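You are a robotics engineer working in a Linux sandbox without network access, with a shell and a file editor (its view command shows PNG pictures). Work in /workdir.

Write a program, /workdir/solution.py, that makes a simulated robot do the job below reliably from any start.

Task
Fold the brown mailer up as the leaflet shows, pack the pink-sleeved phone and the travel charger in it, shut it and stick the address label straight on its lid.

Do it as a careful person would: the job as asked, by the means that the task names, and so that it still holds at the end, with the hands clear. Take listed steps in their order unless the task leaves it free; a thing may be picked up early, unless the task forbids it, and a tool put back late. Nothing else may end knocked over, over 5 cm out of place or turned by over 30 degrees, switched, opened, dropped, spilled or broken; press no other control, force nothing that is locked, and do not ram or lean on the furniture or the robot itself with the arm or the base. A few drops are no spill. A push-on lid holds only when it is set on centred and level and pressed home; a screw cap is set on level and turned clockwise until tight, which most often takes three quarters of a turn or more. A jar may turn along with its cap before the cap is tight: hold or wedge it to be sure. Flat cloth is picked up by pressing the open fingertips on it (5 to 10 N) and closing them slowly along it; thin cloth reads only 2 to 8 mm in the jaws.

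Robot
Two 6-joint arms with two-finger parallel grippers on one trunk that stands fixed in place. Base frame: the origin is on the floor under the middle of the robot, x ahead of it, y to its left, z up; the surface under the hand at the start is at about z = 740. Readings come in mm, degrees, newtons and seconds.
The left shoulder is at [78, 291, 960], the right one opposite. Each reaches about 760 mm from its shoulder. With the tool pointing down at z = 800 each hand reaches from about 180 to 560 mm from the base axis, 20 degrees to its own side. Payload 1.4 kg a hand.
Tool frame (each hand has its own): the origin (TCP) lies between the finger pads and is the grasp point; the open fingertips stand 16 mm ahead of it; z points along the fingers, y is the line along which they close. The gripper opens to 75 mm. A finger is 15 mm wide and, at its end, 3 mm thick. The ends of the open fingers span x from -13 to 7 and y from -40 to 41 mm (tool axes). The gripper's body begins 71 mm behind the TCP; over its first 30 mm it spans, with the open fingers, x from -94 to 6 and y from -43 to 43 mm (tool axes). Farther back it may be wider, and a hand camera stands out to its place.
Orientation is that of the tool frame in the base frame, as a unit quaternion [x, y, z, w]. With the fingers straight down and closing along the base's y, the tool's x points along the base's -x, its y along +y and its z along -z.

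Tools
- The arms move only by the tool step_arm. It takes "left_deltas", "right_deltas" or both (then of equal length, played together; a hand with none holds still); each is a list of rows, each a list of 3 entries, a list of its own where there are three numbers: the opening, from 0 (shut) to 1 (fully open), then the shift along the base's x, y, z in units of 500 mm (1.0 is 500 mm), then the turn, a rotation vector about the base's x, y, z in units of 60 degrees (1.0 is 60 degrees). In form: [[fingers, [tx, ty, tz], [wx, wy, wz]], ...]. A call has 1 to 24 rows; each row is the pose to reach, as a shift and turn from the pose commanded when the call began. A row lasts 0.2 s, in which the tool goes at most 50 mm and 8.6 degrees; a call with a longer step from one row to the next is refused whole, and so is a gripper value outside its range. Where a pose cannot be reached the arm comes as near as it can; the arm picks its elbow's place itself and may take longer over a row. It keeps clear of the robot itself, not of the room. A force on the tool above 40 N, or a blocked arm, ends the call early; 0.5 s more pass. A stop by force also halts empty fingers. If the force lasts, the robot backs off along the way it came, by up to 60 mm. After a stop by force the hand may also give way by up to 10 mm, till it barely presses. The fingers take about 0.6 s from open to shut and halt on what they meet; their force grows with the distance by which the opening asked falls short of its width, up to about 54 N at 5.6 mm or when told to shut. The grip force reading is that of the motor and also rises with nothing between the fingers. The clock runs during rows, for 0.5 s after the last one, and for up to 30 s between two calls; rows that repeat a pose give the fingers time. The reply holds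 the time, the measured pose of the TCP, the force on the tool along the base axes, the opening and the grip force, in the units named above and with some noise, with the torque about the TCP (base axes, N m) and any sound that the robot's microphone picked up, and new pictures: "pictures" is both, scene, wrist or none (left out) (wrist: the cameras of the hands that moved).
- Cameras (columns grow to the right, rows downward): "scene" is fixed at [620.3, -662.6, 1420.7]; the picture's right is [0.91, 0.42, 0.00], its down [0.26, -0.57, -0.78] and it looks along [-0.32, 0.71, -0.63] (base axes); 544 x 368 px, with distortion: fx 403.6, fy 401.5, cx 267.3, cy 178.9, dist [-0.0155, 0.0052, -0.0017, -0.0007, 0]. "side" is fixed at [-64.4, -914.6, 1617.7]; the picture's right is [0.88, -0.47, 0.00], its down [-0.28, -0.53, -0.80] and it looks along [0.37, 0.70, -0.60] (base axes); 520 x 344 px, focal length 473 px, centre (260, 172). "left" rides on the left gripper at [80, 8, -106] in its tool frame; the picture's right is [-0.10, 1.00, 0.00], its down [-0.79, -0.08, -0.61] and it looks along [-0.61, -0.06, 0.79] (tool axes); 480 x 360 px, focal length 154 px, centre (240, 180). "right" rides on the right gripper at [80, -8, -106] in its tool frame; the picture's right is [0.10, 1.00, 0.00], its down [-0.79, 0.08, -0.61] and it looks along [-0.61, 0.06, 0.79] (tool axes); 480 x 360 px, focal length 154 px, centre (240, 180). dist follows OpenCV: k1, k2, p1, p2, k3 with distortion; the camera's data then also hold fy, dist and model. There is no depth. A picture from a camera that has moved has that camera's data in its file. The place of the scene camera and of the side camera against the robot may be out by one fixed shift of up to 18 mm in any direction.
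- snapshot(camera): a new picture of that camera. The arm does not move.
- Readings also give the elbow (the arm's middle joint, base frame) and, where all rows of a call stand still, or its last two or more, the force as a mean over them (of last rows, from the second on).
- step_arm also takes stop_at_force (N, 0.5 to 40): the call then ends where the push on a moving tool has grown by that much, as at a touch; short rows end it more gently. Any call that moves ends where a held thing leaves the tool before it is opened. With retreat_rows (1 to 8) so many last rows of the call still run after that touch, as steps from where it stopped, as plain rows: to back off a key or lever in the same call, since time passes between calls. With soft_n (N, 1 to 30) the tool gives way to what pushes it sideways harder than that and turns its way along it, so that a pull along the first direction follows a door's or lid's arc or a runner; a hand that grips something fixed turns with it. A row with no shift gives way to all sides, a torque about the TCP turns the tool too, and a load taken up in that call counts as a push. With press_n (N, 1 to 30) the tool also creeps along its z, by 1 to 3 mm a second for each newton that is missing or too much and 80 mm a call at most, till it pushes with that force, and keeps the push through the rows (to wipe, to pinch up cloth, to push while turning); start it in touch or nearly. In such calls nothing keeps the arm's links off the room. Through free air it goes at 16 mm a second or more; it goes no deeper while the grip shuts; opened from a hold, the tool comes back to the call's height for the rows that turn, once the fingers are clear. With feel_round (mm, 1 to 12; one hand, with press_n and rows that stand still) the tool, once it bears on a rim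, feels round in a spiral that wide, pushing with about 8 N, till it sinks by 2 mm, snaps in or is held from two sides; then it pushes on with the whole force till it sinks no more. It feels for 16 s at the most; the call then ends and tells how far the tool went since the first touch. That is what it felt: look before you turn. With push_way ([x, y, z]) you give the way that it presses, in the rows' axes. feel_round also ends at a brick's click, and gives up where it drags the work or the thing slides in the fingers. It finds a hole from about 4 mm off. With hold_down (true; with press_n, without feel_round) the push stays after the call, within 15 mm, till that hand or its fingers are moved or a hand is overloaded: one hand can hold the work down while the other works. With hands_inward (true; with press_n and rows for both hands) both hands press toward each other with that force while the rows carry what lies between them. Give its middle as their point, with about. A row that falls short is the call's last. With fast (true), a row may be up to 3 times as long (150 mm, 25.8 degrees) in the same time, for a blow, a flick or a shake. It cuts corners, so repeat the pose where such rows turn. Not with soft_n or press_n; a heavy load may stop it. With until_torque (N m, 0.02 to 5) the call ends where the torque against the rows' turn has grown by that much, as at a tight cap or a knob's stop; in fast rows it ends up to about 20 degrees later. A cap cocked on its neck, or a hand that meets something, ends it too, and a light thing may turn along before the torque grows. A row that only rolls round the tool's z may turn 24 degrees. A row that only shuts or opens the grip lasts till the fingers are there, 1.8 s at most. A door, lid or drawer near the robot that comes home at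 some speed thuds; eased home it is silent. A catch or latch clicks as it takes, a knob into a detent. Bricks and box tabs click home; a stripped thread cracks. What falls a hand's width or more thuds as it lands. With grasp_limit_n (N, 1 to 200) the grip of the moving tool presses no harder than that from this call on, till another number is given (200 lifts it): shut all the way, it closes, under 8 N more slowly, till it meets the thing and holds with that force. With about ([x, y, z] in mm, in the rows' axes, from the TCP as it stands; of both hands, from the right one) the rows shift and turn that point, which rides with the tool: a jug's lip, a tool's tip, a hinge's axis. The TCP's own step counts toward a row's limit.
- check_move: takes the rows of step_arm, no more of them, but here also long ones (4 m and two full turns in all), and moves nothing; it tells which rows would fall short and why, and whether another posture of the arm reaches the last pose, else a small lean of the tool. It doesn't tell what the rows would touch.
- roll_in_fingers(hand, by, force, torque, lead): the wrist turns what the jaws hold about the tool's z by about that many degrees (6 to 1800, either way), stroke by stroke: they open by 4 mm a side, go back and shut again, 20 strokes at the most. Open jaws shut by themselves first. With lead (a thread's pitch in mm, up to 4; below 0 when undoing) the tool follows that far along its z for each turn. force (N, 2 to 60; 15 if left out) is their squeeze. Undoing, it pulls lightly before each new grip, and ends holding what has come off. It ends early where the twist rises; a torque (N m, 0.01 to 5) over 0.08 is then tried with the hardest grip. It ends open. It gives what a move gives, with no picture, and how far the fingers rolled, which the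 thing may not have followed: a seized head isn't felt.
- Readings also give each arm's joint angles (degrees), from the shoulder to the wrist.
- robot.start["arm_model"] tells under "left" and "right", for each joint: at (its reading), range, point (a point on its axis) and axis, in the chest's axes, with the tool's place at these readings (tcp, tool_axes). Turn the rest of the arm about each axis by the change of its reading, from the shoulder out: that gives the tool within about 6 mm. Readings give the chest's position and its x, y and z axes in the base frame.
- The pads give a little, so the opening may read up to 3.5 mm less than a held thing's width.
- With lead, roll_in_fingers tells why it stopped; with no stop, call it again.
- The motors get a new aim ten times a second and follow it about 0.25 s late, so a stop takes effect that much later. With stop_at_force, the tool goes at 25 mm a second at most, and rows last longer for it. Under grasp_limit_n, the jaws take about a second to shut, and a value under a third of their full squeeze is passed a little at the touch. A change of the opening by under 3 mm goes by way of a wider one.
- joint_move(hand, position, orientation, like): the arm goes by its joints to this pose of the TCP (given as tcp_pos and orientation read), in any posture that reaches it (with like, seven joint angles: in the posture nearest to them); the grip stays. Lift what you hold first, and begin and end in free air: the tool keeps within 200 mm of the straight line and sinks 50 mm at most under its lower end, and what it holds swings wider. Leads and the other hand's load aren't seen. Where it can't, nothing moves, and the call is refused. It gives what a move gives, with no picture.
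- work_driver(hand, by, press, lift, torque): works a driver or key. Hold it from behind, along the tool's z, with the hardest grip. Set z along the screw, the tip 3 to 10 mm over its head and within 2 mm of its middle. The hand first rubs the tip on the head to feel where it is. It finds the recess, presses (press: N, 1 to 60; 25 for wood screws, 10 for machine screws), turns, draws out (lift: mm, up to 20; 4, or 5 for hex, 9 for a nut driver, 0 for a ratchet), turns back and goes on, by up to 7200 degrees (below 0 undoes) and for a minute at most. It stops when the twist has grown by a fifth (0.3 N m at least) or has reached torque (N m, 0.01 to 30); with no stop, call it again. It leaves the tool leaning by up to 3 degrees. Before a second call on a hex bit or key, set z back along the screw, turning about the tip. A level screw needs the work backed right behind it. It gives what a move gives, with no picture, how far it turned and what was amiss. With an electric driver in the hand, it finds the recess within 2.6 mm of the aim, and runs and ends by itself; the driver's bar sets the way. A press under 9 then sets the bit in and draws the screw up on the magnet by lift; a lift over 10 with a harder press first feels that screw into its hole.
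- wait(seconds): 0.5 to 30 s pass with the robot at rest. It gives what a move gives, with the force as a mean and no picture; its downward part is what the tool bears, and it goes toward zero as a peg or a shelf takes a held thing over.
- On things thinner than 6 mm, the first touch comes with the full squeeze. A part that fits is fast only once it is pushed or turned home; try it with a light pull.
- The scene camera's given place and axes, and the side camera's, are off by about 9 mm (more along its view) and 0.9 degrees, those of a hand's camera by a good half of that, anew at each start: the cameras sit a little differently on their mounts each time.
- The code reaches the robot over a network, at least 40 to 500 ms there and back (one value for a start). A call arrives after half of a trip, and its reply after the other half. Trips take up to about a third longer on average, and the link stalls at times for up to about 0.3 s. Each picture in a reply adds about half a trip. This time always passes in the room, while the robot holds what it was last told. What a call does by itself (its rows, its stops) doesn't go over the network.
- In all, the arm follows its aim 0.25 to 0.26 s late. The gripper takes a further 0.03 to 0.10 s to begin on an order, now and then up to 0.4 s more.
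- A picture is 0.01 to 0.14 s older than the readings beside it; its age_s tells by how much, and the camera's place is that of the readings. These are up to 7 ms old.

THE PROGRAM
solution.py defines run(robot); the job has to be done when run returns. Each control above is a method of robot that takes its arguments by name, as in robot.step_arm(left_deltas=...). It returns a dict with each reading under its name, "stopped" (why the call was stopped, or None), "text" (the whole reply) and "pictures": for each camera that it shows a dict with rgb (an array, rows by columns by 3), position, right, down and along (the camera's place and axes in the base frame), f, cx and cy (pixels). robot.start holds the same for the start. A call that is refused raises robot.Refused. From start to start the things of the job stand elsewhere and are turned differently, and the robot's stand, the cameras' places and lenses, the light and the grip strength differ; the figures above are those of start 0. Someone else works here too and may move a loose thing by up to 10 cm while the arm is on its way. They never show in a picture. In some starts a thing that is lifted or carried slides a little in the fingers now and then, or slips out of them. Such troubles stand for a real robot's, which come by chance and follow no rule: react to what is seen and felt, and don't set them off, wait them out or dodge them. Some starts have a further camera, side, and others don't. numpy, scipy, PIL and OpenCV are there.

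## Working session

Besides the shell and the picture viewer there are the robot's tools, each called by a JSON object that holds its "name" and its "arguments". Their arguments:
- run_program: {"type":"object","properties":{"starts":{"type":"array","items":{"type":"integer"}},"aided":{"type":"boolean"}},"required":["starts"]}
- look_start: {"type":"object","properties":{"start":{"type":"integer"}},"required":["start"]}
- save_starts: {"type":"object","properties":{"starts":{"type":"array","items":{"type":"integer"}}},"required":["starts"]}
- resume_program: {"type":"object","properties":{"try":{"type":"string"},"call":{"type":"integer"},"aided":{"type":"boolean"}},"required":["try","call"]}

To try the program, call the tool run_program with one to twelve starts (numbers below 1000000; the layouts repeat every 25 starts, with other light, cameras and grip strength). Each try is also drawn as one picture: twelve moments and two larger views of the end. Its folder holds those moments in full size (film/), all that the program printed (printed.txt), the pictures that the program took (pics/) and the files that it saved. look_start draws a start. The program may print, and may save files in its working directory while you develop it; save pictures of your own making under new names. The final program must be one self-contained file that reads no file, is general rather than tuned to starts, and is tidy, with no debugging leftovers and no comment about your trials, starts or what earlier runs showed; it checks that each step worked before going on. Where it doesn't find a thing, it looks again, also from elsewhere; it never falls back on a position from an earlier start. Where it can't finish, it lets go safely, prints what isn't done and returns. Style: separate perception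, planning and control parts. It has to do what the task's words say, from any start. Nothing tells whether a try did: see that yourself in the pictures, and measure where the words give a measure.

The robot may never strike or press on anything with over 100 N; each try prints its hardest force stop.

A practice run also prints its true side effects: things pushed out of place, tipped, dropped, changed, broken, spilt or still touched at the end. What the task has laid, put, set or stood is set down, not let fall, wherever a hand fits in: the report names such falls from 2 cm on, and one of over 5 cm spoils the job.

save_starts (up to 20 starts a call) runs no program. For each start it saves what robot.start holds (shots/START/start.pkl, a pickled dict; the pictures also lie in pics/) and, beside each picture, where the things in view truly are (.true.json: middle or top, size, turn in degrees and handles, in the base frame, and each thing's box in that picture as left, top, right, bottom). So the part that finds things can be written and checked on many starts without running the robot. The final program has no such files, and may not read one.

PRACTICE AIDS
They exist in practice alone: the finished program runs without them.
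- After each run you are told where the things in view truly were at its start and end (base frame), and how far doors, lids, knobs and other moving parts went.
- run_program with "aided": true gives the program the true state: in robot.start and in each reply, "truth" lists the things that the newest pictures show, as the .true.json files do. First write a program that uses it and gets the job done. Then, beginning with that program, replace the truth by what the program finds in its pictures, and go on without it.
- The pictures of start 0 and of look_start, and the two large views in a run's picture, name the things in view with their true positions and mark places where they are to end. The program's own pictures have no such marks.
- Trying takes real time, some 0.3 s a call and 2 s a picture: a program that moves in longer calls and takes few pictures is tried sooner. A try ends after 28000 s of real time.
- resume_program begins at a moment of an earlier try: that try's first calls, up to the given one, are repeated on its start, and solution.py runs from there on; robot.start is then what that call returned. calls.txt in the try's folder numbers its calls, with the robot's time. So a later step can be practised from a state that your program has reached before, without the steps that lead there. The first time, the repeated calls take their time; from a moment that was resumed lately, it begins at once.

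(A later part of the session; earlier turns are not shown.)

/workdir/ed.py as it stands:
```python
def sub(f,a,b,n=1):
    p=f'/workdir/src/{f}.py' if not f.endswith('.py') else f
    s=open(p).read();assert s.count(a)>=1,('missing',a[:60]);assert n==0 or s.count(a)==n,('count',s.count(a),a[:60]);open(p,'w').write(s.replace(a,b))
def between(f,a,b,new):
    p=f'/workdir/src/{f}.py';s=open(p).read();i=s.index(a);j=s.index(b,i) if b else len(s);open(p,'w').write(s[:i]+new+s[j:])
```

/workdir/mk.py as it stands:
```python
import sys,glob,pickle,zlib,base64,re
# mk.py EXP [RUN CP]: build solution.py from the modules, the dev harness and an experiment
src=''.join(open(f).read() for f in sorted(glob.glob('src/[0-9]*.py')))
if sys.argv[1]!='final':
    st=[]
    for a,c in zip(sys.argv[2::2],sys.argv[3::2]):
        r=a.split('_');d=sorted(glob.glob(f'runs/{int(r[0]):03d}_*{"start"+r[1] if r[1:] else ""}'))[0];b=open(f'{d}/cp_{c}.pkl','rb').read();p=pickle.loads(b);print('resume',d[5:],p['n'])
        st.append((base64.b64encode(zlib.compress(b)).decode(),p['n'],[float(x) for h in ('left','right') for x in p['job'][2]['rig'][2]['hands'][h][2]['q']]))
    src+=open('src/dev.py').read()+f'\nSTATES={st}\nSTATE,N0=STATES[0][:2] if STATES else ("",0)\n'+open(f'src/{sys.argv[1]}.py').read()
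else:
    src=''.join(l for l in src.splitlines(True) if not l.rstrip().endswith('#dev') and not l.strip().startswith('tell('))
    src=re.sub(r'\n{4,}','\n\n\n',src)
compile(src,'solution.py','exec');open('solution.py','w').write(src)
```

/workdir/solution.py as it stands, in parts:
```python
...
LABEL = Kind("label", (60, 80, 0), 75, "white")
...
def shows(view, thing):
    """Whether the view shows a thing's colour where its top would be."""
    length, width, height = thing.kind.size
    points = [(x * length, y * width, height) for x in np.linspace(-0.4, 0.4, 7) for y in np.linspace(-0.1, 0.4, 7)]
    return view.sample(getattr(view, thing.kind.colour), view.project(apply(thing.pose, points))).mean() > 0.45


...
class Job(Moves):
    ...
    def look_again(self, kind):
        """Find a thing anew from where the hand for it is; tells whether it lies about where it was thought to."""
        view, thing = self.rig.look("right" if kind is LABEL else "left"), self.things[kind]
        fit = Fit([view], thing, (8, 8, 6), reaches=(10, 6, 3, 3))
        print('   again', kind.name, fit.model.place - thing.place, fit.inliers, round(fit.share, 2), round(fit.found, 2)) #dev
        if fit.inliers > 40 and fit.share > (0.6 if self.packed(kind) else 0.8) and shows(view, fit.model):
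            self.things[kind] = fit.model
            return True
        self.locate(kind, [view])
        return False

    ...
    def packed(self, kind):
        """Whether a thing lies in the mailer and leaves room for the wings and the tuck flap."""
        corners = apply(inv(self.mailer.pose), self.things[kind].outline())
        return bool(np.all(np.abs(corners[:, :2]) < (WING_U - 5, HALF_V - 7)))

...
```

```bash
cd /workdir && cat src/20_see.py
```

```text
# ============================================================================ perception

MAT_TINT = np.array([-0.52, -0.16])     # log(R/G), log(B/G) once grey is neutral
CARD_TINT = np.array([0.17, -0.26])
PINK_TINT = np.array([0.36, 0.05])
SEEN_FINGERTIPS = np.array([[6.9, -39.2, 16.0], [6.9, 39.2, 16.0]])    # open gripper, tool frame
CELL = 4.0                              # the table is mapped on a grid of this pitch
GRID = np.stack(np.meshgrid(np.arange(100, 900, CELL), np.arange(-760, 760, CELL), indexing="ij"), -1)


def ramp(values, zero, one):
    return np.clip((values - zero) / (one - zero), 0, 1).astype(np.float32)


class View:
    """One picture with its camera's pose, and how much each pixel looks like each material."""

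    def __init__(self, name, picture):
        self.name = name
        self.rgb = np.ascontiguousarray(picture["rgb"])
        self.height, self.width = self.rgb.shape[:2]
        self.focal = np.array([picture["f"], picture.get("fy", picture["f"])], float)
        self.centre = np.array([picture["cx"], picture["cy"]], float) - 0.5
        self.dist = np.array(picture.get("dist", np.zeros(5)), float)
        self.pose = shift(*picture["position"])
        axes = np.column_stack([picture["right"], picture["down"], picture["along"]])
        self.pose[:3, :3] = Rotation.from_matrix(axes).as_matrix()
        self.pivot = self.pose[:3, 3].copy()
        self.slack = np.array([12.0] * 3 + [0.9] * 3)
        self._classify()

    def _classify(self):
        smooth = cv2.GaussianBlur(self.rgb.astype(np.float32), (0, 0), 0.7) + 2
        tint = np.log(smooth[..., [0, 2]] / smooth[..., 1:2])
        green = (tint[..., 0] < -0.4) & (np.abs(tint[..., 1] + 0.15) < 0.2) & (smooth[..., 1] > 45)
        seen = green.sum() > 1500
        self.tint = tint - (np.median(tint[green], axis=0) - MAT_TINT if seen else (-0.05, 0.0))
        self.light = smooth[..., 1] / (np.percentile(smooth[..., 1][green], 70) if seen else 125.0)
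        self.red = self.rgb[..., 0].astype(np.float32)
        self.card = ramp(np.linalg.norm(self.tint - CARD_TINT, axis=-1), 0.24, 0.12)
        self.pink = ramp(np.linalg.norm((self.tint - PINK_TINT) * (0.8, 1.2), axis=-1), 0.22, 0.11)
        self.pale = ramp(self.tint[..., 0], -0.15, -0.03) * ramp(self.tint[..., 1], -0.15, -0.07) * ramp(self.light, 0.45, 0.65)
        self.mat = ramp(self.tint[..., 0], -0.17, -0.33) * ramp(self.tint[..., 1], 0.1, 0.0)
        grey = ramp(np.linalg.norm(self.tint, axis=-1), 0.2, 0.1)
        self.white = grey * ramp(self.light, 0.6, 0.9)
        self.dark = ramp(self.light, 0.95, 0.75) * ramp(self.tint[..., 1], -0.06, 0.02) * ramp(self.tint[..., 0], 0.2, 0.1)
        self.backdrop = np.maximum(self.mat, self.white)

    def pixels(self, local):
        xy = local[..., :2] / np.maximum(local[..., 2:], 1e-3)
        if self.dist.any():
            k1, k2, p1, p2, k3 = self.dist
            x, y = np.moveaxis(np.clip(xy, -1.5, 1.5), -1, 0)
            r2 = x * x + y * y
            gain = 1 + r2 * (k1 + r2 * (k2 + r2 * k3))
            xy = np.stack([x * gain + 2 * p1 * x * y + p2 * (r2 + 2 * x * x),
                           y * gain + p1 * (r2 + 2 * y * y) + 2 * p2 * x * y], -1)
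        return xy * self.focal + self.centre

    def project(self, points, pose=None):
        return self.pixels(apply(inv(self.pose if pose is None else pose), points))

    def sees(self, points, margin=2):
        local = apply(inv(self.pose), points)
        px = self.pixels(local)
        return (local[..., 2] > 10) & (px >= margin).all(-1) & (px < np.array([self.width, self.height]) - margin - 1).all(-1)

    def sample(self, image, pixels):
        pixels = np.clip(pixels, -1e4, 1e4).astype(np.float32)
        grid = pixels if pixels.ndim == 3 else pixels[None]
        values = cv2.remap(image.astype(np.float32), grid[..., 0], grid[..., 1], cv2.INTER_LINEAR)
        return values if pixels.ndim == 3 else values[0]

    def from_above(self, image, height=0.0):
        """The image laid on the table's grid, as if all that it shows were at this height."""
        points = np.dstack([GRID, np.full(GRID.shape[:2], TABLE_Z + height)])
        return self.sample(image, self.project(points)) * self.sees(points)

    def fill(self, mask, polygon, value=1):
        """Paint a polygon given in space, cut off at the camera."""
        local = apply(inv(self.pose), polygon)
        kept = []
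        for a, b in zip(local, np.roll(local, -1, axis=0)):
            if a[2] > 8:
                kept.append(a)
            if (a[2] > 8) != (b[2] > 8):
                kept.append(a + (b - a) * (8 - a[2]) / (b[2] - a[2]))
        if len(kept) > 2:
            cv2.fillPoly(mask, [np.round(self.pixels(np.array(kept)) * 16).astype(np.int32)], value, shift=4)

    def cover(self, mailer):
        """Mask of the pixels where the model puts card."""
        mask = np.zeros((self.height, self.width), np.uint8)
        for name, frame in mailer.frames().items():
            self.fill(mask, apply(frame, PANELS[name].outline))
            for hole in PANELS[name].holes:
                self.fill(mask, apply(frame, hole), 0)
        return mask


class Contour:
    """Points of a model's silhouette in one view, matched to the picture's edges."""

    def __init__(self, view, model, reach):
        self.view, self.parts, pixels, normals = view, [], [], []
        frames = model.frames()
        for name, local, outward, along in self.rim(model):
            points = apply(frames[name], local)
            px = view.project(points)
            normal = unit(view.project(points + along) - px)[:, ::-1] * (1, -1)
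            normal *= np.sign(np.sum(normal * (view.project(points + outward) - px), -1, keepdims=True))
            keep = view.sees(points) & self.exposed(px, normal)
            self.parts.append((name, local[keep]))
            pixels.append(px[keep])
            normals.append(normal[keep])
        self.normals = np.vstack(normals)
        self.edges, self.found = self._search(np.vstack(pixels), reach)

    def exposed(self, pixels, normals):
        return True

    def _search(self, pixels, reach):
        view, count = self.view, len(pixels)
        if count == 0:
            return pixels, np.zeros(0, bool)
        steps = np.arange(-reach - 4, reach + 5)
        line = pixels[:, None] + steps[None, :, None] * self.normals[:, None]
        inside, outside = view.sample(self.inside, line), view.sample(self.outside, line)
        score = (inside[:, 1:-7] + inside[:, 2:-6]) / 2 * np.maximum(outside[:, 6:-2], outside[:, 8:])
        steps = steps[4:-4]
        best = np.argmax(score * (1 - 0.4 * np.abs(steps) / reach), axis=1)
        found = score[np.arange(count), best] > 0.55
        fine = steps[best][:, None] + np.arange(-3, 3.01, 0.25)
        red = view.sample(view.red, pixels[:, None] + fine[..., None] * self.normals[:, None])
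        drop = np.abs(red[:, 4:] - red[:, :-4])
        weight = np.maximum(drop - 0.7 * drop.max(1, keepdims=True), 0) + 1e-6
        offset = np.sum(weight * fine[:, 2:-2], 1) / weight.sum(1)
        return pixels + offset[:, None] * self.normals, found

    def points(self, frames):
        return np.vstack([apply(frames[name], local) for name, local in self.parts])

    def gaps(self, frames, pose):
        """Distance in pixels from each matched model point to its edge."""
        return np.sum((self.view.project(self.points(frames), pose) - self.edges) * self.normals, -1)[self.found]


class MailerContour(Contour):
    def rim(self, mailer):
        view = self.view
        self.inside, self.outside, self.cover = view.card, view.backdrop, view.cover(mailer)
        for name, frame in mailer.frames().items():
            panel = PANELS[name]
            outward = panel.normals @ frame[:3, :3].T
            to_camera = unit(view.pose[:3, 3] - apply(frame, panel.points))
            lit_rim = (np.sum(to_camera * outward, -1) > 0) & (outward[:, 2] > 0.5)
            face = np.sign(to_camera @ frame[:3, 2]) * np.where(lit_rim, -1, 1)
            yield name, panel.points + np.outer(face, (0, 0, CARD / 2)), outward, np.cross(frame[:3, 2], outward)

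    def exposed(self, pixels, normals):
        return self.view.sample(self.cover, pixels + 2.2 * normals) < 0.3


class ThingContour(Contour):
    """The rim of a thing's top face, which is brighter than its sides."""

    def rim(self, thing):
        view, pose = self.view, thing.pose
        length, width, height = thing.kind.size
        corners = rectangle(length, width) + (0, 0, height)
        red = cv2.GaussianBlur(view.red, (0, 0), 0.8) + 1
        bright = ramp(red / cv2.dilate(red, np.ones((9, 9))), 0.66, 0.8)
        around = [1 - bright, view.card, view.mat] + [view.pink] * (thing.kind is CHARGER)
        self.inside, self.outside = bright * (view.pale if thing.kind is PHONE else view.white), np.max(around, axis=0)
        for a, b in zip(corners, np.roll(corners, -1, axis=0)):
            along = pose[:3, :3] @ unit(b - a)
            yield "body", np.linspace(a + 7 * unit(b - a), b - 7 * unit(b - a), 20), np.cross(along, (0, 0, 1)), along


class Fit:
    """Adjusts a model's place, its folds and the cameras' poses till the model lies on the pictures.

    place_slack, fold_slack and each view's slack are the expected errors of the starting values.
    """

    def __init__(self, views, model, place_slack=(5, 5, 2), fold_slack=None, reaches=(20, 12, 7, 4, 3)):
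        self.views, self.start = views, model
        self.names = list(fold_slack or {})
        self.poses = [view.pose for view in views]
        self.slack = np.concatenate([place_slack, [fold_slack[n] for n in self.names]] + [v.slack for v in views])
        self.slack = np.maximum(self.slack, 1e-3)
        state = np.zeros(len(self.slack))
        contour = MailerContour if isinstance(model, Mailer) else ThingContour
        for reach in reaches:
            self._adopt(state)
            self.contours = [contour(view, self.model, reach) for view in views]
            state = self._improve(state, max(0.6, reach / 5))
        self._adopt(state)
        gaps = self._gaps(state)
        self.inliers = int(np.sum(np.abs(gaps) < 1.5))
        self.share = self.inliers / max(len(gaps), 1)
        self.found = self.inliers / max(sum(len(c.found) for c in self.contours), 1)

    def _unpack(self, state):
        model = self.start.copy()
        model.place += state[:3]
        for name, change in zip(self.names, state[3:]):
            model.folds[name] += change
        errors = state[3 + len(self.names):].reshape(-1, 6)
        return model, [nudge(e, v.pivot) @ pose for e, v, pose in zip(errors, self.views, self.poses)]

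    def _adopt(self, state):
        self.model, poses = self._unpack(state)
        for view, pose in zip(self.views, poses):
            view.pose = pose

    def _gaps(self, state):
        model, poses = self._unpack(state)
        frames = model.frames()
        return np.concatenate([c.gaps(frames, pose) for c, pose in zip(self.contours, poses)])

    def _improve(self, state, scale):
        gaps = self._gaps(state)
        slope = np.column_stack([(self._gaps(state + step) - gaps) / 0.05 for step in 0.05 * np.eye(len(state))])
        change = np.zeros(len(state))
        for width in scale * np.array([4, 3, 2, 1.5, 1, 1]):
            weight = 1 / (1 + ((gaps + slope @ change) / width) ** 2) ** 2 / (2.5 * scale) ** 2
            hessian = slope.T @ (slope * weight[:, None]) + np.diag(self.slack ** -2)
            change = -np.linalg.solve(hessian, slope.T @ (weight * gaps) + state / self.slack ** 2)
        self.covariance = np.linalg.inv(hessian)
        return state + change


def hidden(eye, points, frames):
    """Which of the points lie behind a panel."""
    behind = np.zeros(len(points), bool)
    for name, frame in frames.items():
        a, b = apply(inv(frame), eye), apply(inv(frame), points)
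        crossing = (a[2] * b[:, 2] < 0) & (np.abs(b[:, 2]) > CARD / 2)
        behind[crossing] |= PANELS[name].covers(a + (b[crossing] - a) * (a[2] / (a[2] - b[crossing, 2:])))
    return behind


def likeness(view, mailer):
    """How well the picture shows the mailer so folded: its edges where they belong, and card nowhere else."""
    frames, eye = mailer.frames(), view.pose[:3, 3]
    points, along = [], []
    for name, frame in frames.items():
        free = PANELS[name].points[:, 1] > 0.1
        points.append(apply(frame, PANELS[name].points[free]))
        along.append(np.cross(frame[:3, 2], PANELS[name].normals[free] @ frame[:3, :3].T))
    points, along = np.vstack(points), np.vstack(along)
    keep = view.sees(points, 4) & ~hidden(eye, points, frames)
    if not keep.any():
        return 0.0
    px = view.project(points[keep])
    tangent = view.project(points[keep] + along[keep]) - px
    scale = np.linalg.norm(points[keep] - eye, axis=1) / view.focal[0]
    line = px[:, None] + np.arange(-2, 2.1, 1)[:, None] * (unit(tangent)[:, None, ::-1] * (1, -1))
    shade = np.log(view.sample(view.red, line) + 8)
    edges = ramp(np.abs(shade[:, 2:] - shade[:, :-2]).max(1), 0.04, 0.2) - 0.45
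    edges *= view.sample(view.card, line).max(1) * np.minimum(np.linalg.norm(tangent, axis=1) * scale, 1)
    area = np.sum(view.cover(mailer) * (view.card - view.backdrop))
    return float(edges.sum() + area * np.sum((eye - mailer.pose[:3, 3]) ** 2) / view.focal[0] ** 2 / 120)


def read_fold(views, mailer, choices):
    """The mailer with that one of these sets of folds which fits the pictures best."""
    return max((mailer.copy(folds) for folds in choices), key=lambda trial: sum(likeness(view, trial) for view in views))


def read_mailer(views, mailer, choices):
    """Fit of the mailer near where it is thought to be, with the best of each list of folds."""
    for _ in range(3):
        slack = {name: 5 for name, angle in mailer.folds.items() if angle and name[0] not in ("top", "inner")}
        fit = Fit(views, mailer, (12, 12, 5), slack)
        mailer = Mailer(fit.model.place, mailer.folds)
        read = fit.model
        for folds in choices:
            read = read_fold(views, read, [{}] + folds)
        changes = {name: angle for name, angle in read.folds.items() if abs(angle - fit.model.folds[name]) > 9}
        if not changes:
            break
        mailer = mailer.copy(changes)
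    return fit


def cells(points):
    """Row and column of points on the table's grid."""
    return np.clip(np.round((np.asarray(points)[..., :2] - GRID[0, 0]) / CELL).astype(int), 0, np.array(GRID.shape[:2]) - 1)


def paint(polygons, mask=None, origin=GRID[0, 0]):
    mask = np.zeros(GRID.shape[:2], np.float32) if mask is None else mask
    for polygon in polygons:
        cv2.fillPoly(mask, [np.round((polygon[:, 1::-1] - origin[::-1]) / CELL * 16).astype(np.int32)], 1, shift=4)
    return mask


def stencil(polygons, yaw, ring=0):
    """Weights that average over these polygons, turned by yaw, less the average over a ring of cells round them."""
    half = int(np.linalg.norm(np.vstack(polygons), axis=1).max() / CELL) + ring + 2
    mask = paint([apply(rz(yaw), p) for p in polygons], np.zeros((2 * half + 1,) * 2, np.float32), np.full(2, -half * CELL))
    if not ring:
        return mask / mask.sum()
    around = cv2.dilate(mask, cv2.getStructuringElement(cv2.MORPH_ELLIPSE, (2 * ring + 1,) * 2)) - mask
    return mask / mask.sum() - around / around.sum()


def match(layers, yaws, allowed=True):
    """The place (x, y, yaw) at which the layers' stencils cover most of their images, and that score.

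    A layer is (image on the table's grid, polygons, width of the ring round them).
    """
    best = (None, -np.inf)
    for yaw in yaws:
        score = sum(cv2.filter2D(image, -1, stencil(polygons, yaw, ring), borderType=cv2.BORDER_CONSTANT)
                    for image, polygons, ring in layers) * allowed
        cell = np.unravel_index(score.argmax(), score.shape)
        if score[cell] > best[1]:
            best = (np.array([*GRID[cell], yaw]), float(score[cell]))
    return best


def find_mailer(view, mailer, yaws=range(-180, 180, 6)):
    """Fit of the mailer, folded as given, wherever it lies in this view, or None."""
    eye = view.pose[:3, 3]
    shadows = [apply(inv(mailer.pose), eye + (outline - eye) * (TABLE_Z - eye[2]) / (outline[:, 2:] - eye[2]))
               for outline in mailer.outlines()]
    place, _ = match([(view.from_above(view.card - view.mat), shadows, 5)], yaws)
    fit = Fit([view], Mailer(place, mailer.folds), (25, 25, 8), reaches=(12, 7, 4, 3, 3))
    return fit if fit.inliers > 50 and fit.share > 0.7 else None


def align(view, blank, reaches=(24, 16, 10, 6, 4, 3, 3)):
    """Correct a view's pose by the flat blank in it; returns the covariance of that pose, or None."""
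    start = view.pose
    if view.name in HANDS:
        view.slack = np.array([10.0] * 3 + [4.0] * 3)
    for tilt in ((0, 0, 0), (5, 0, 0), (-5, 0, 0), (0, 5, 0), (0, -5, 0)):
        view.pose = start @ turn(tilt)
        fit = Fit([view], blank, (0, 0, 0), reaches=reaches)
        if fit.inliers > 70 and fit.share > 0.93 and fit.found > 0.45:
            return fit.covariance[3:, 3:]
    view.pose = start
    return None


def find_thing(view, kind, foot=None):
    """Fit of the phone, the charger or the label on its feeder wherever it lies in this view, or None."""
    height = (foot or kind.foot) + kind.size[2]
    body = [rectangle(*kind.size[:2])]
    if kind is LABEL:
        feeder = [rectangle(20, 100, side * 48, FEEDER_BEHIND) for side in (-1, 1)] + [rectangle(110, 50, 0, 72)]
        layers = [(view.from_above(view.white, height), body, 3), (view.from_above(view.dark, height), feeder, 0)]
    elif foot:
        inside, around = (view.pale, view.card) if kind is PHONE else (view.white, view.card + view.pink)
        layers = [(view.from_above(inside - around, height), body, 2)]
    else:
        layers = [(view.from_above(getattr(view, kind.colour) - view.mat, height), body, 4)]
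    place, score = match(layers, range(-180, 180 if kind is LABEL else 0, 10), GRID[..., 0] < 720)
    fit = Fit([view], Thing(kind, place, foot), (12, 12, 8), reaches=(8, 5, 3, 3))
    fit.score = score #dev
    return fit if score > (0.8 if kind is PHONE else 1.2) and fit.inliers > 50 else None


def shows(view, thing):
    """Whether the view shows a thing's colour where its top would be."""
    length, width, height = thing.kind.size
    points = [(x * length, y * width, height) for x in np.linspace(-0.4, 0.4, 7) for y in np.linspace(-0.1, 0.4, 7)]
    return view.sample(getattr(view, thing.kind.colour), view.project(apply(thing.pose, points))).mean() > 0.45


def find_fingertips(views):
    """Pixels of both open fingertips: the dark spikes that stay put while the scene behind changes."""
    top, left, zoom = 120, 170, 6
    grey = np.median([view.rgb[top:top + 80, left:left + 140].mean(-1) for view in views], axis=0)
    large = cv2.resize(grey.astype(np.float32), None, fx=zoom, fy=zoom, interpolation=cv2.INTER_CUBIC)
    dark = large < (np.percentile(grey[55:], 8) + np.median(grey[:25])) / 2
    labels = cv2.connectedComponents(dark.astype(np.uint8))[1]
    tips = []
    for half in np.split(labels[-1], 2):
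        rows, columns = np.nonzero(labels == np.bincount(half[half > 0], minlength=1).argmax())
        end = rows < rows.min() + 1.5 * zoom
        tips.append(((columns[end].mean() + 0.5) / zoom - 0.5 + left, rows.min() / zoom - 0.5 + top))
    return np.array(tips)


class Table:
    """Where the table is clear: its near and left edges, and each cell's distance from all that must stay put."""

    def __init__(self, views, blank, goods):
        def near(view):
            return np.linalg.norm(GRID - view.pose[:2, 3], axis=-1) < 1.8 * (view.pose[2, 3] - TABLE_Z)

        mat = np.max([view.from_above(view.mat) * near(view) for view in views], axis=0) > 0.6
        ahead = mat[:, np.abs(GRID[0, :, 1]) < 280]
        self.edge = float(np.percentile(GRID[ahead.argmax(0), 0, 0], 35))
        beside = mat[np.abs(GRID[:, 0, 0] - self.edge - 90) < 50, ::-1]
        self.left = float(np.median(GRID[0, ::-1, 1][beside.argmax(1)]))
        loose = cv2.dilate(paint(blank.outlines() + [thing.outline() for thing in goods]), np.ones((9, 9))) > 0
        clear = (mat | loose | (GRID[..., 0] < self.edge + 16)) & (GRID[..., 0] > STAND_FRONT)
        clear = cv2.medianBlur(clear.astype(np.uint8), 5)
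        self.room = cv2.distanceTransform(clear, cv2.DIST_L2, 5) * CELL
```

```bash
cd /workdir && python3 - <<'E'
from ed import *
sub('60_job',"""        if fit.inliers > 40 and fit.share > (0.6 if self.packed(kind) else 0.8) and shows(view, fit.model):
""","""        on_mat = kind is not LABEL and not self.packed(kind)
        if fit.inliers > 40 and fit.share > (0.8 if on_mat else 0.6) and shows(view, fit.model):
""")
E
cp -r src src_bak14; python3 mk.py final && wc solution.py && awk 'length>130' solution.py | head; grep -n "print(" solution.py; cp solution.py sol_094.py; cat src/dev.py src/x31.py
```

```text
  2348  14093 116329 solution.py
1100:        self.within[1] &= ~footprint([corners + share * heel for share in (0, 0.5, 1)], margin)
1135:        return (footprint([outline for place in self.places for outline in Mailer(place).outlines()], margin)
1136:                | footprint([apply(tip, rectangle(4, 4)) for tip in tips], margin + 24))
1180:def footprint(polygons, margin):
2066:            print(f"could not {name}: {trouble}")
2079:            print(f"trying again: {trouble}")
2125:            return (slide.swept(margin) | footprint(Mailer(places["sides"]).outlines(), margin + 18)
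2126:                    | footprint(Mailer(places["back"]).outlines() + Mailer(places["ears"]).outlines(), margin + 4))
2134:        places = parking_places(self.table, taken | footprint([other.outline()], 16), self.things[kind])
2267:                        self.put_aside(kind, footprint(self.mailer.outlines(), 40))
2346:            print("Not done: " + "; ".join(name for name, _ in Job.STEPS[number:]) + ".")
2348:    print("The mailer is folded, packed, shut and labelled.")


import pickle, base64, zlib, time
np.set_printoptions(precision=1,suppress=True,linewidth=200)
QUIET=()
import builtins,sys as _sys
def print(*a,**k):
    if 'DRY' in globals(): return builtins.print(*a)
    with open('log.txt','a') as f: builtins.print(*a,file=f)
    if str(a[0]).startswith(('trying','Traceback','calls','could not','done')): builtins.print(' '.join(map(str,a))[-330:])
class Spy:
    def __init__(s,robot):
        s.r=robot;s.start=robot.start;s.Refused=robot.Refused;s.log=[];s.truth={};s.n=N0;s.tag='';s.rig=None;s.shown={};s.all=False;s.note('start',{},robot.start)
    def note(s,f,k,o):
        for t in (o.get('truth') or []): s.truth[t['name']]=t;t['n']=s.n
        s.log.append(dict(f=f,n=s.n,tag=s.tag,o=o))
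    def __getattr__(s,f):
        def call(**k):
            s.n+=1;o=getattr(s.r,f)(**k);s.note(f,k,o)
            extra=[l for l in o['text'].split('\n') if l and not l.startswith(('stops so','t:','left_','right_','chest','left joints','right joints','truth','picture'))]
            if extra and f!='snapshot': print('  #%d'%s.n,f,' / '.join(extra)[:220])
            return o
        return call
    def box(s):
        b=s.truth['brown mailer'];return [*b['centre'][:2],b['yaw']]
    def angles(s):
        sh=lambda n:''.join(w[0] for w in n.split()[2:]) if n!='brown mailer lid' else 'lid'
        b=s.truth.get('brown mailer',{})
        w='%.0f,%.0f,%.0f %.0f t%s '%(*b['centre'],b['yaw'],b.get('tilt'));old=s.shown.get('box');s.shown['box']=w
        return (w if w!=old else '')+' '.join('%s=%.0f'%(sh(n),t['now']) for n,t in s.truth.items() if 'now' in t and t.get('n')==s.n and (s.all and abs(t['now'])>2 or abs(t['now']-s.shown.get(n,0))>1.5) and not s.shown.update({n:t['now']}))
def checkpoint(job,name):
    r=job.rig.robot;job.rig.robot=None
    def plain(x):
        if isinstance(x,Kind): return ('@K',x.name)
        if isinstance(x,dict): return {plain(k):plain(v) for k,v in x.items()}
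        if isinstance(x,Table): return ('@','Table',dict(x.__dict__,room=np.minimum(x.room,255).astype(np.uint8)))
        if type(x).__module__==Rig.__module__ and hasattr(x,'__dict__') and not isinstance(x,tuple): return ('@',type(x).__name__,plain(x.__dict__))
        return x
    pickle.dump(dict(n=r.n,job=plain(job),truth=r.truth),open(f'cp_{name}.pkl','wb'));job.rig.robot=r
    print('CP',name,r.n)
def restore(spy,state=None):
    def build(x):
        if isinstance(x,dict): return {build(k):build(v) for k,v in x.items()}
        if isinstance(x,tuple) and len(x)==2 and isinstance(x[0],str) and x[0]=='@K': return globals()[x[1].upper()]
        if isinstance(x,tuple) and len(x)==3 and isinstance(x[0],str) and x[0]=='@':
            o=object.__new__(globals()[x[1]]);o.__dict__.update(build(x[2]));return o
        return x
    d=pickle.loads(state or zlib.decompress(base64.b64decode(STATE)));job=build(d['job']);job.rig.robot=spy;spy.truth=d['truth']
    job.rig.clicks=0;job.locked=set()
    for h in job.rig.hands.values(): h.astray=True;h.grip=0
    if getattr(job,'table',None): job.table.room=job.table.room.astype(np.float32)
    if not hasattr(job,'feeder'): t=spy.truth['label feeder'];job.feeder=on_table(*t['centre'][:2],t['yaw']);job.things={};job.table=None
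    return job
def tell(job,tag,*names,pic=None):
    r=job.rig.robot;r.tag=tag
    if QUIET and tag not in QUIET: return
    r.all=bool(pic)
    if pic: [r.snapshot(camera=c) for c in pic.split()]
    B=inv(job.mailer.pose);s=tag
    for h in names:
        H=job.rig[h];s+=f' {h[0]}{apply(B,H.place)} e{B[:3,:3]@(H.place-H.goal[:3,3])} F{B[:3,:3]@H.force} g{H.gap:.0f}'
    x=''
    for sd in ('left','right'):
        o,p,q=[r.truth.get(f'brown mailer {sd} {n}',{}).get('now',0) for n in ('outer wall','wall top','inner wall')]
        if o+p+q>230 and names and names[0]==sd and tag in ('squeezed','light','eased','open','p5','p18'): x+=' TAB u%.2f z%.2f'%(98.2+58.1*cosd(o)+6.8*cosd(o+p)+59*cosd(o+p+q),1.5+58.1*sind(o)+6.8*sind(o+p)+59*sind(o+p+q))
    print(' '.join(s.replace('[ ','[').split()),'|',r.angles()+x)
    r.log[-1]['tips']={h:(job.rig[h].pose,job.rig[h].gap) for h in HANDS}
NAMES={'front':'front wall','back':'back wall','lid':'lid','tuck':'tuck flap'}
for sd,w in SIDE_HAND.items(): NAMES.update({('front_ear',sd):w+' front ear',('back_ear',sd):w+' back ear',('wing',sd):w+' lid wing',('outer',sd):w+' outer wall',('top',sd):w+' wall top',('inner',sd):w+' inner wall'})
def tell_fit(job,fit):
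    r=job.rig.robot;m=fit.model;s='FIT#%d %s in%d sh%.2f fo%.2f '%(r.n,m.place,fit.inliers,fit.share,fit.found);r.log[-1]['fit']=(m.place.copy(),dict(m.folds),job.mailer.place.copy(),dict(job.mailer.folds))
    if r.truth: s+='d%s '%(m.place-r.box())
    for k,a in m.folds.items():
        t=r.truth.get('brown mailer '+NAMES[k],{}).get('now',a)
        if abs(a-t)>4 or abs(a-job.mailer.folds[k])>7: s+='%s=%.0f(%.0f) '%(''.join(w[0] for w in NAMES[k].split()),a,t)
    print(' '.join(s.split()))
def steps(job,first,last=99):
    for k,(name,step) in enumerate(Job.STEPS):
        if first<=k<=last: print('==',name,'t=%.0f'%(time.time()-T0));ok=any(job.attempt(name,step) for _ in range(2));assert ok;checkpoint(job,str(k))
T0=time.time()
def cheat(job):
    job.mailer.place[:]=job.rig.robot.box()
def sync(job,*hands):
    if 'DRY' in globals(): return
    for h in hands or HANDS: job.rig.anchor(h)
    job.rig.robot.snapshot(camera='scene');cheat(job)
def run(robot):
    global STATE,N0
    if STATES: q=np.r_[np.array(robot.start['left_joint angles'])[JOINTS],np.array(robot.start['right_joint angles'])[JOINTS]];STATE,N0,_=min(STATES,key=lambda s:np.abs(q-s[2]).sum())
    spy=Spy(robot);t=time.time()
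    try: experiment(restore(spy) if STATE else Job(spy),spy)
    except Exception:
        import traceback;e=_sys.exc_info();print('Traceback',*[f'{f.name}:{f.lineno}' for f in traceback.extract_tb(e[2])],repr(e[1]))
    pickle.dump(spy.log,open('log.pkl','wb'));print('calls',spy.n,'real %.0f'%(time.time()-t))
def experiment(job,r):
    steps(job,0 if not STATE else 1)
```

{"name": "run_program", "arguments": {"starts": [125,127,129,131,132,134,137,139,141,144,146,148]}}

```text
start 125: the program ran to its end; ended at 1201 s after 618 calls; force stops 0; side effects: none; picture: runs/094_start125/film.png
truly, at the start (base frame, mm): brown mailer middle [465.0, 80.0, 741.0], turned 96.0 degrees; pink-sleeved phone middle [312.0, 358.0, 748.0], turned 101.0 degrees; brown mailer inside top [461.0, 80.0, 743.0], turned 96.0 degrees; travel charger middle [215.0, 243.0, 749.0], turned 48.0 degrees; address label middle [313.0, -328.0, 815.0], turned -85.0 degrees; brown mailer left lid wing middle [308.0, -46.0, 741.0], turned to 0.0 degrees (shut 90.0, open 0.0); brown mailer left back ear middle [395.0, -48.0, 741.0], turned to 0.0 degrees (shut 90.0, open 0.0); brown mailer lid middle [297.0, 62.0, 741.0], turned to -0.0 degrees (shut 90.0, open 0.0); brown mailer back wall middle [380.0, 71.0, 741.0], turned to -0.0 degrees (shut 90.0, open 0.0); brown mailer left outer wall middle [479.0, -47.0, 741.0], turned to -0.0 degrees (shut 90.0, open 0.0); brown mailer left wall top middle [483.0, -79.0, 741.0], turned to 0.0 degrees (shut 90.0, open 0.0); brown mailer tuck flap middle [217.0, 53.0, 741.0], turned to -0.0 degrees (shut 90.0, open 0.0); brown mailer left inner wall middle [486.0, -110.0, 741.0], turned to 0.0 degrees (shut 90.0, open 0.0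); brown mailer right back ear middle [369.0, 190.0, 741.0], turned to 0.0 degrees (shut 90.0, open 0.0); brown mailer right inner wall middle [445.0, 271.0, 741.0], turned to 0.0 degrees (shut 90.0, open 0.0); brown mailer right wall top middle [448.0, 239.0, 741.0], turned to 0.0 degrees (shut 90.0, open 0.0)
truly, at the end (base frame, mm): brown mailer middle [397.0, 23.0, 741.0], turned -88.0 degrees; pink-sleeved phone middle [395.0, 30.0, 751.0], turned 91.0 degrees; brown mailer inside top [401.0, 23.0, 743.0], turned -88.0 degrees; travel charger middle [397.0, 29.0, 769.0], turned -88.0 degrees; address label middle [400.0, 1.0, 799.0], turned -89.0 degrees; brown mailer right wall top middle [400.0, -72.0, 800.0], turned to 84.1 degrees (shut 90.0, open 0.0); brown mailer left wall top middle [394.0, 118.0, 800.0], turned to 83.4 degrees (shut 90.0, open 0.0); brown mailer right front ear middle [368.0, -73.0, 770.0], turned to 89.5 degrees (shut 90.0, open 0.0); brown mailer right outer wall middle [400.0, -76.0, 771.0], turned to 89.5 degrees (shut 90.0, open 0.0); brown mailer left outer wall middle [394.0, 121.0, 771.0], turned to 89.6 degrees (shut 90.0, open 0.0); brown mailer left front ear middle [362.0, 117.0, 770.0], turned to 89.5 degrees (shut 90.0, open 0.0); label feeder middle [356.0, -323.0, 777.0], turned -85.0 degrees; brown mailer right inner wall middle [400.0, -68.0, 772.0], turned to 95.1 degrees (shut 90.0, open 0.0); brown mailer left inner wall middle [394.0, 114.0, 772.0], turned to 95.9 degrees (shut 90.0, open 0.0); brown mailer right lid wing middle [400.0, -64.0, 776.0], turned to 90.9 degrees (shut 90.0, open 0.0); brown mailer left lid wing middle [395.0, 110.0, 776.0], turned to 91.0 degrees (shut 90.0, open 0.0)
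truly, parts that move: brown mailer left lid wing turns from 90 (shut) to 0 (open) degrees: 0 at the start, -0.1 to 172 on the way, 91 at the end; brown mailer left back ear turns from 90 (shut) to 0 (open) degrees: 0 at the start, -36.8 to 171.8 on the way, 89.5 at the end; brown mailer lid turns from 90 (shut) to 0 (open) degrees: -0 at the start, -1.4 to 91.6 on the way, 91.1 at the end; brown mailer back wall turns from 90 (shut) to 0 (open) degrees: -0 at the start, -0 to 151.3 on the way, 91.3 at the end; brown mailer left outer wall turns from 90 (shut) to 0 (open) degrees: -0 at the start, -0.2 to 90.4 on the way, 89.6 at the end; brown mailer left wall top turns from 90 (shut) to 0 (open) degrees: 0 at the start, -0.1 to 95.2 on the way, 83.4 at the end; brown mailer tuck flap turns from 90 (shut) to 0 (open) degrees: -0 at the start, -2.2 to 118.6 on the way, 88.5 at the end; brown mailer left inner wall turns from 90 (shut) to 0 (open) degrees: 0 at the start, -0.1 to 111.6 on the way, 95.9 at the end
trying again: the charger is not in the fingers
The mailer is folded, packed, shut and labelled.

start 127: the program ran to its end; ended at 1110 s after 516 calls; force stops 0; side effects: none; picture: runs/094_start127/film.png
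truly, at the start (base frame, mm): brown mailer middle [395.0, -31.0, 741.0], turned -90.0 degrees; pink-sleeved phone middle [289.0, 353.0, 748.0], turned 93.0 degrees; brown mailer inside top [399.0, -31.0, 743.0], turned -90.0 degrees; travel charger middle [466.0, 368.0, 749.0], turned -29.0 degrees; address label middle [326.0, -352.0, 815.0], turned -87.0 degrees; brown mailer left inner wall middle [395.0, 161.0, 741.0], turned to 0.0 degrees (shut 90.0, open 0.0); brown mailer left wall top middle [395.0, 129.0, 741.0], turned to 0.0 degrees (shut 90.0, open 0.0); brown mailer front wall middle [310.0, -31.0, 741.0], turned to 0.0 degrees (shut 90.0, open 0.0); brown mailer left front ear middle [311.0, 88.0, 741.0], turned to -0.0 degrees (shut 90.0, open 0.0); brown mailer left outer wall middle [395.0, 96.0, 741.0], turned to -0.0 degrees (shut 90.0, open 0.0); brown mailer right front ear middle [311.0, -151.0, 741.0], turned to -0.0 degrees (shut 90.0, open 0.0); brown mailer right outer wall middle [396.0, -159.0, 741.0], turned to -0.0 degrees (shut 90.0, open 0.0); brown mailer left back ear middle [479.0, 89.0, 741.0], turned to 0.0 degrees (shut 90.0, open 0.0); brown mailer right wall top middle [396.0, -191.0, 741.0], turned to 0.0 degrees (shut 90.0, open 0.0); brown mailer right inner wall middle [396.0, -223.0, 741.0], turned to 0.0 degrees (shut 90.0, open 0.0); brown mailer back wall middle [481.0, -31.0, 741.0], turned to -0.0 degrees (shut 90.0, open 0.0)
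truly, at the end (base frame, mm): brown mailer middle [399.0, 24.0, 741.0], turned -88.0 degrees; pink-sleeved phone middle [397.0, 24.0, 751.0], turned 93.0 degrees; brown mailer inside top [403.0, 24.0, 743.0], turned -88.0 degrees; travel charger middle [397.0, 23.0, 769.0], turned -88.0 degrees; address label middle [395.0, 2.0, 799.0], turned -88.0 degrees; brown mailer right wall top middle [403.0, -71.0, 800.0], turned to 83.7 degrees (shut 90.0, open 0.0); brown mailer left wall top middle [395.0, 119.0, 800.0], turned to 83.5 degrees (shut 90.0, open 0.0); brown mailer right outer wall middle [403.0, -74.0, 771.0], turned to 89.5 degrees (shut 90.0, open 0.0); brown mailer left outer wall middle [395.0, 122.0, 771.0], turned to 89.5 degrees (shut 90.0, open 0.0); brown mailer left front ear middle [363.0, 118.0, 770.0], turned to 89.5 degrees (shut 90.0, open 0.0); brown mailer right inner wall middle [403.0, -67.0, 772.0], turned to 95.6 degrees (shut 90.0, open 0.0); brown mailer right lid wing middle [403.0, -62.0, 776.0], turned to 91.4 degrees (shut 90.0, open 0.0); brown mailer left inner wall middle [395.0, 115.0, 772.0], turned to 95.7 degrees (shut 90.0, open 0.0); brown mailer left back ear middle [426.0, 120.0, 769.0], turned to 89.5 degrees (shut 90.0, open 0.0); brown mailer right back ear middle [434.0, -70.0, 769.0], turned to 89.5 degrees (shut 90.0, open 0.0); label feeder middle [369.0, -350.0, 777.0], turned -87.0 degrees
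truly, parts that move: brown mailer left inner wall turns from 90 (shut) to 0 (open) degrees: 0 at the start, 0 to 111.4 on the way, 95.7 at the end; brown mailer left wall top turns from 90 (shut) to 0 (open) degrees: 0 at the start, 0 to 92.8 on the way, 83.5 at the end; brown mailer front wall turns from 90 (shut) to 0 (open) degrees: 0 at the start, 0 to 152.4 on the way, 88.4 at the end; brown mailer left front ear turns from 90 (shut) to 0 (open) degrees: -0 at the start, -47.8 to 171.8 on the way, 89.5 at the end; brown mailer left outer wall turns from 90 (shut) to 0 (open) degrees: -0 at the start, -0.2 to 90.6 on the way, 89.5 at the end; brown mailer right front ear turns from 90 (shut) to 0 (open) degrees: -0 at the start, -48 to 171.9 on the way, 89.5 at the end; brown mailer right outer wall turns from 90 (shut) to 0 (open) degrees: -0 at the start, -3.5 to 90.4 on the way, 89.5 at the end; brown mailer left back ear turns from 90 (shut) to 0 (open) degrees: 0 at the start, -36.3 to 172 on the way, 89.5 at the end
The mailer is folded, packed, shut and labelled.

start 129: the program ran to its end; ended at 1093 s after 530 calls; force stops 0; side effects: none; picture: runs/094_start129/film.png
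truly, at the start (base frame, mm): brown mailer middle [514.0, 86.0, 741.0], turned 160.0 degrees; pink-sleeved phone middle [442.0, 331.0, 748.0], turned -39.0 degrees; brown mailer inside top [513.0, 82.0, 743.0], turned 160.0 degrees; travel charger middle [559.0, 336.0, 749.0], turned -98.0 degrees; address label middle [412.0, -398.0, 815.0], turned -125.0 degrees; brown mailer right lid wing middle [354.0, -37.0, 741.0], turned to 0.0 degrees (shut 90.0, open 0.0); brown mailer right inner wall middle [334.0, 151.0, 741.0], turned to -0.0 degrees (shut 90.0, open 0.0); brown mailer right wall top middle [364.0, 140.0, 741.0], turned to -0.0 degrees (shut 90.0, open 0.0); brown mailer right front ear middle [430.0, 206.0, 741.0], turned to -0.0 degrees (shut 90.0, open 0.0); brown mailer right back ear middle [373.0, 48.0, 741.0], turned to 0.0 degrees (shut 90.0, open 0.0); brown mailer right outer wall middle [394.0, 129.0, 741.0], turned to -0.0 degrees (shut 90.0, open 0.0); brown mailer lid middle [456.0, -73.0, 741.0], turned to -0.0 degrees (shut 90.0, open 0.0); brown mailer tuck flap middle [429.0, -149.0, 741.0], turned to -0.0 degrees (shut 90.0, open 0.0); brown mailer back wall middle [485.0, 5.0, 741.0], turned to -0.0 degrees (shut 90.0, open 0.0); brown mailer front wall middle [543.0, 166.0, 741.0], turned to 0.0 degrees (shut 90.0, open 0.0); brown mailer left lid wing middle [558.0, -111.0, 741.0], turned to 0.0 degrees (shut 90.0, open 0.0)
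truly, at the end (base frame, mm): brown mailer middle [396.0, 18.0, 741.0], turned -88.0 degrees; pink-sleeved phone middle [393.0, 20.0, 751.0], turned -88.0 degrees; brown mailer inside top [400.0, 18.0, 743.0], turned -88.0 degrees; travel charger middle [396.0, 18.0, 769.0], turned -88.0 degrees; address label middle [397.0, 1.0, 799.0], turned -88.0 degrees; brown mailer left wall top middle [393.0, 113.0, 800.0], turned to 84.5 degrees (shut 90.0, open 0.0); brown mailer right wall top middle [400.0, -77.0, 800.0], turned to 84.7 degrees (shut 90.0, open 0.0); brown mailer left outer wall middle [393.0, 116.0, 771.0], turned to 89.5 degrees (shut 90.0, open 0.0); brown mailer left front ear middle [360.0, 112.0, 770.0], turned to 89.5 degrees (shut 90.0, open 0.0); brown mailer right front ear middle [367.0, -78.0, 770.0], turned to 89.5 degrees (shut 90.0, open 0.0); brown mailer right outer wall middle [400.0, -81.0, 771.0], turned to 89.5 degrees (shut 90.0, open 0.0); brown mailer left inner wall middle [393.0, 109.0, 772.0], turned to 94.8 degrees (shut 90.0, open 0.0); brown mailer left lid wing middle [393.0, 105.0, 776.0], turned to 90.3 degrees (shut 90.0, open 0.0); brown mailer right inner wall middle [400.0, -73.0, 772.0], turned to 94.5 degrees (shut 90.0, open 0.0); brown mailer right lid wing middle [400.0, -69.0, 776.0], turned to 91.1 degrees (shut 90.0, open 0.0); brown mailer left back ear middle [424.0, 114.0, 769.0], turned to 89.5 degrees (shut 90.0, open 0.0)
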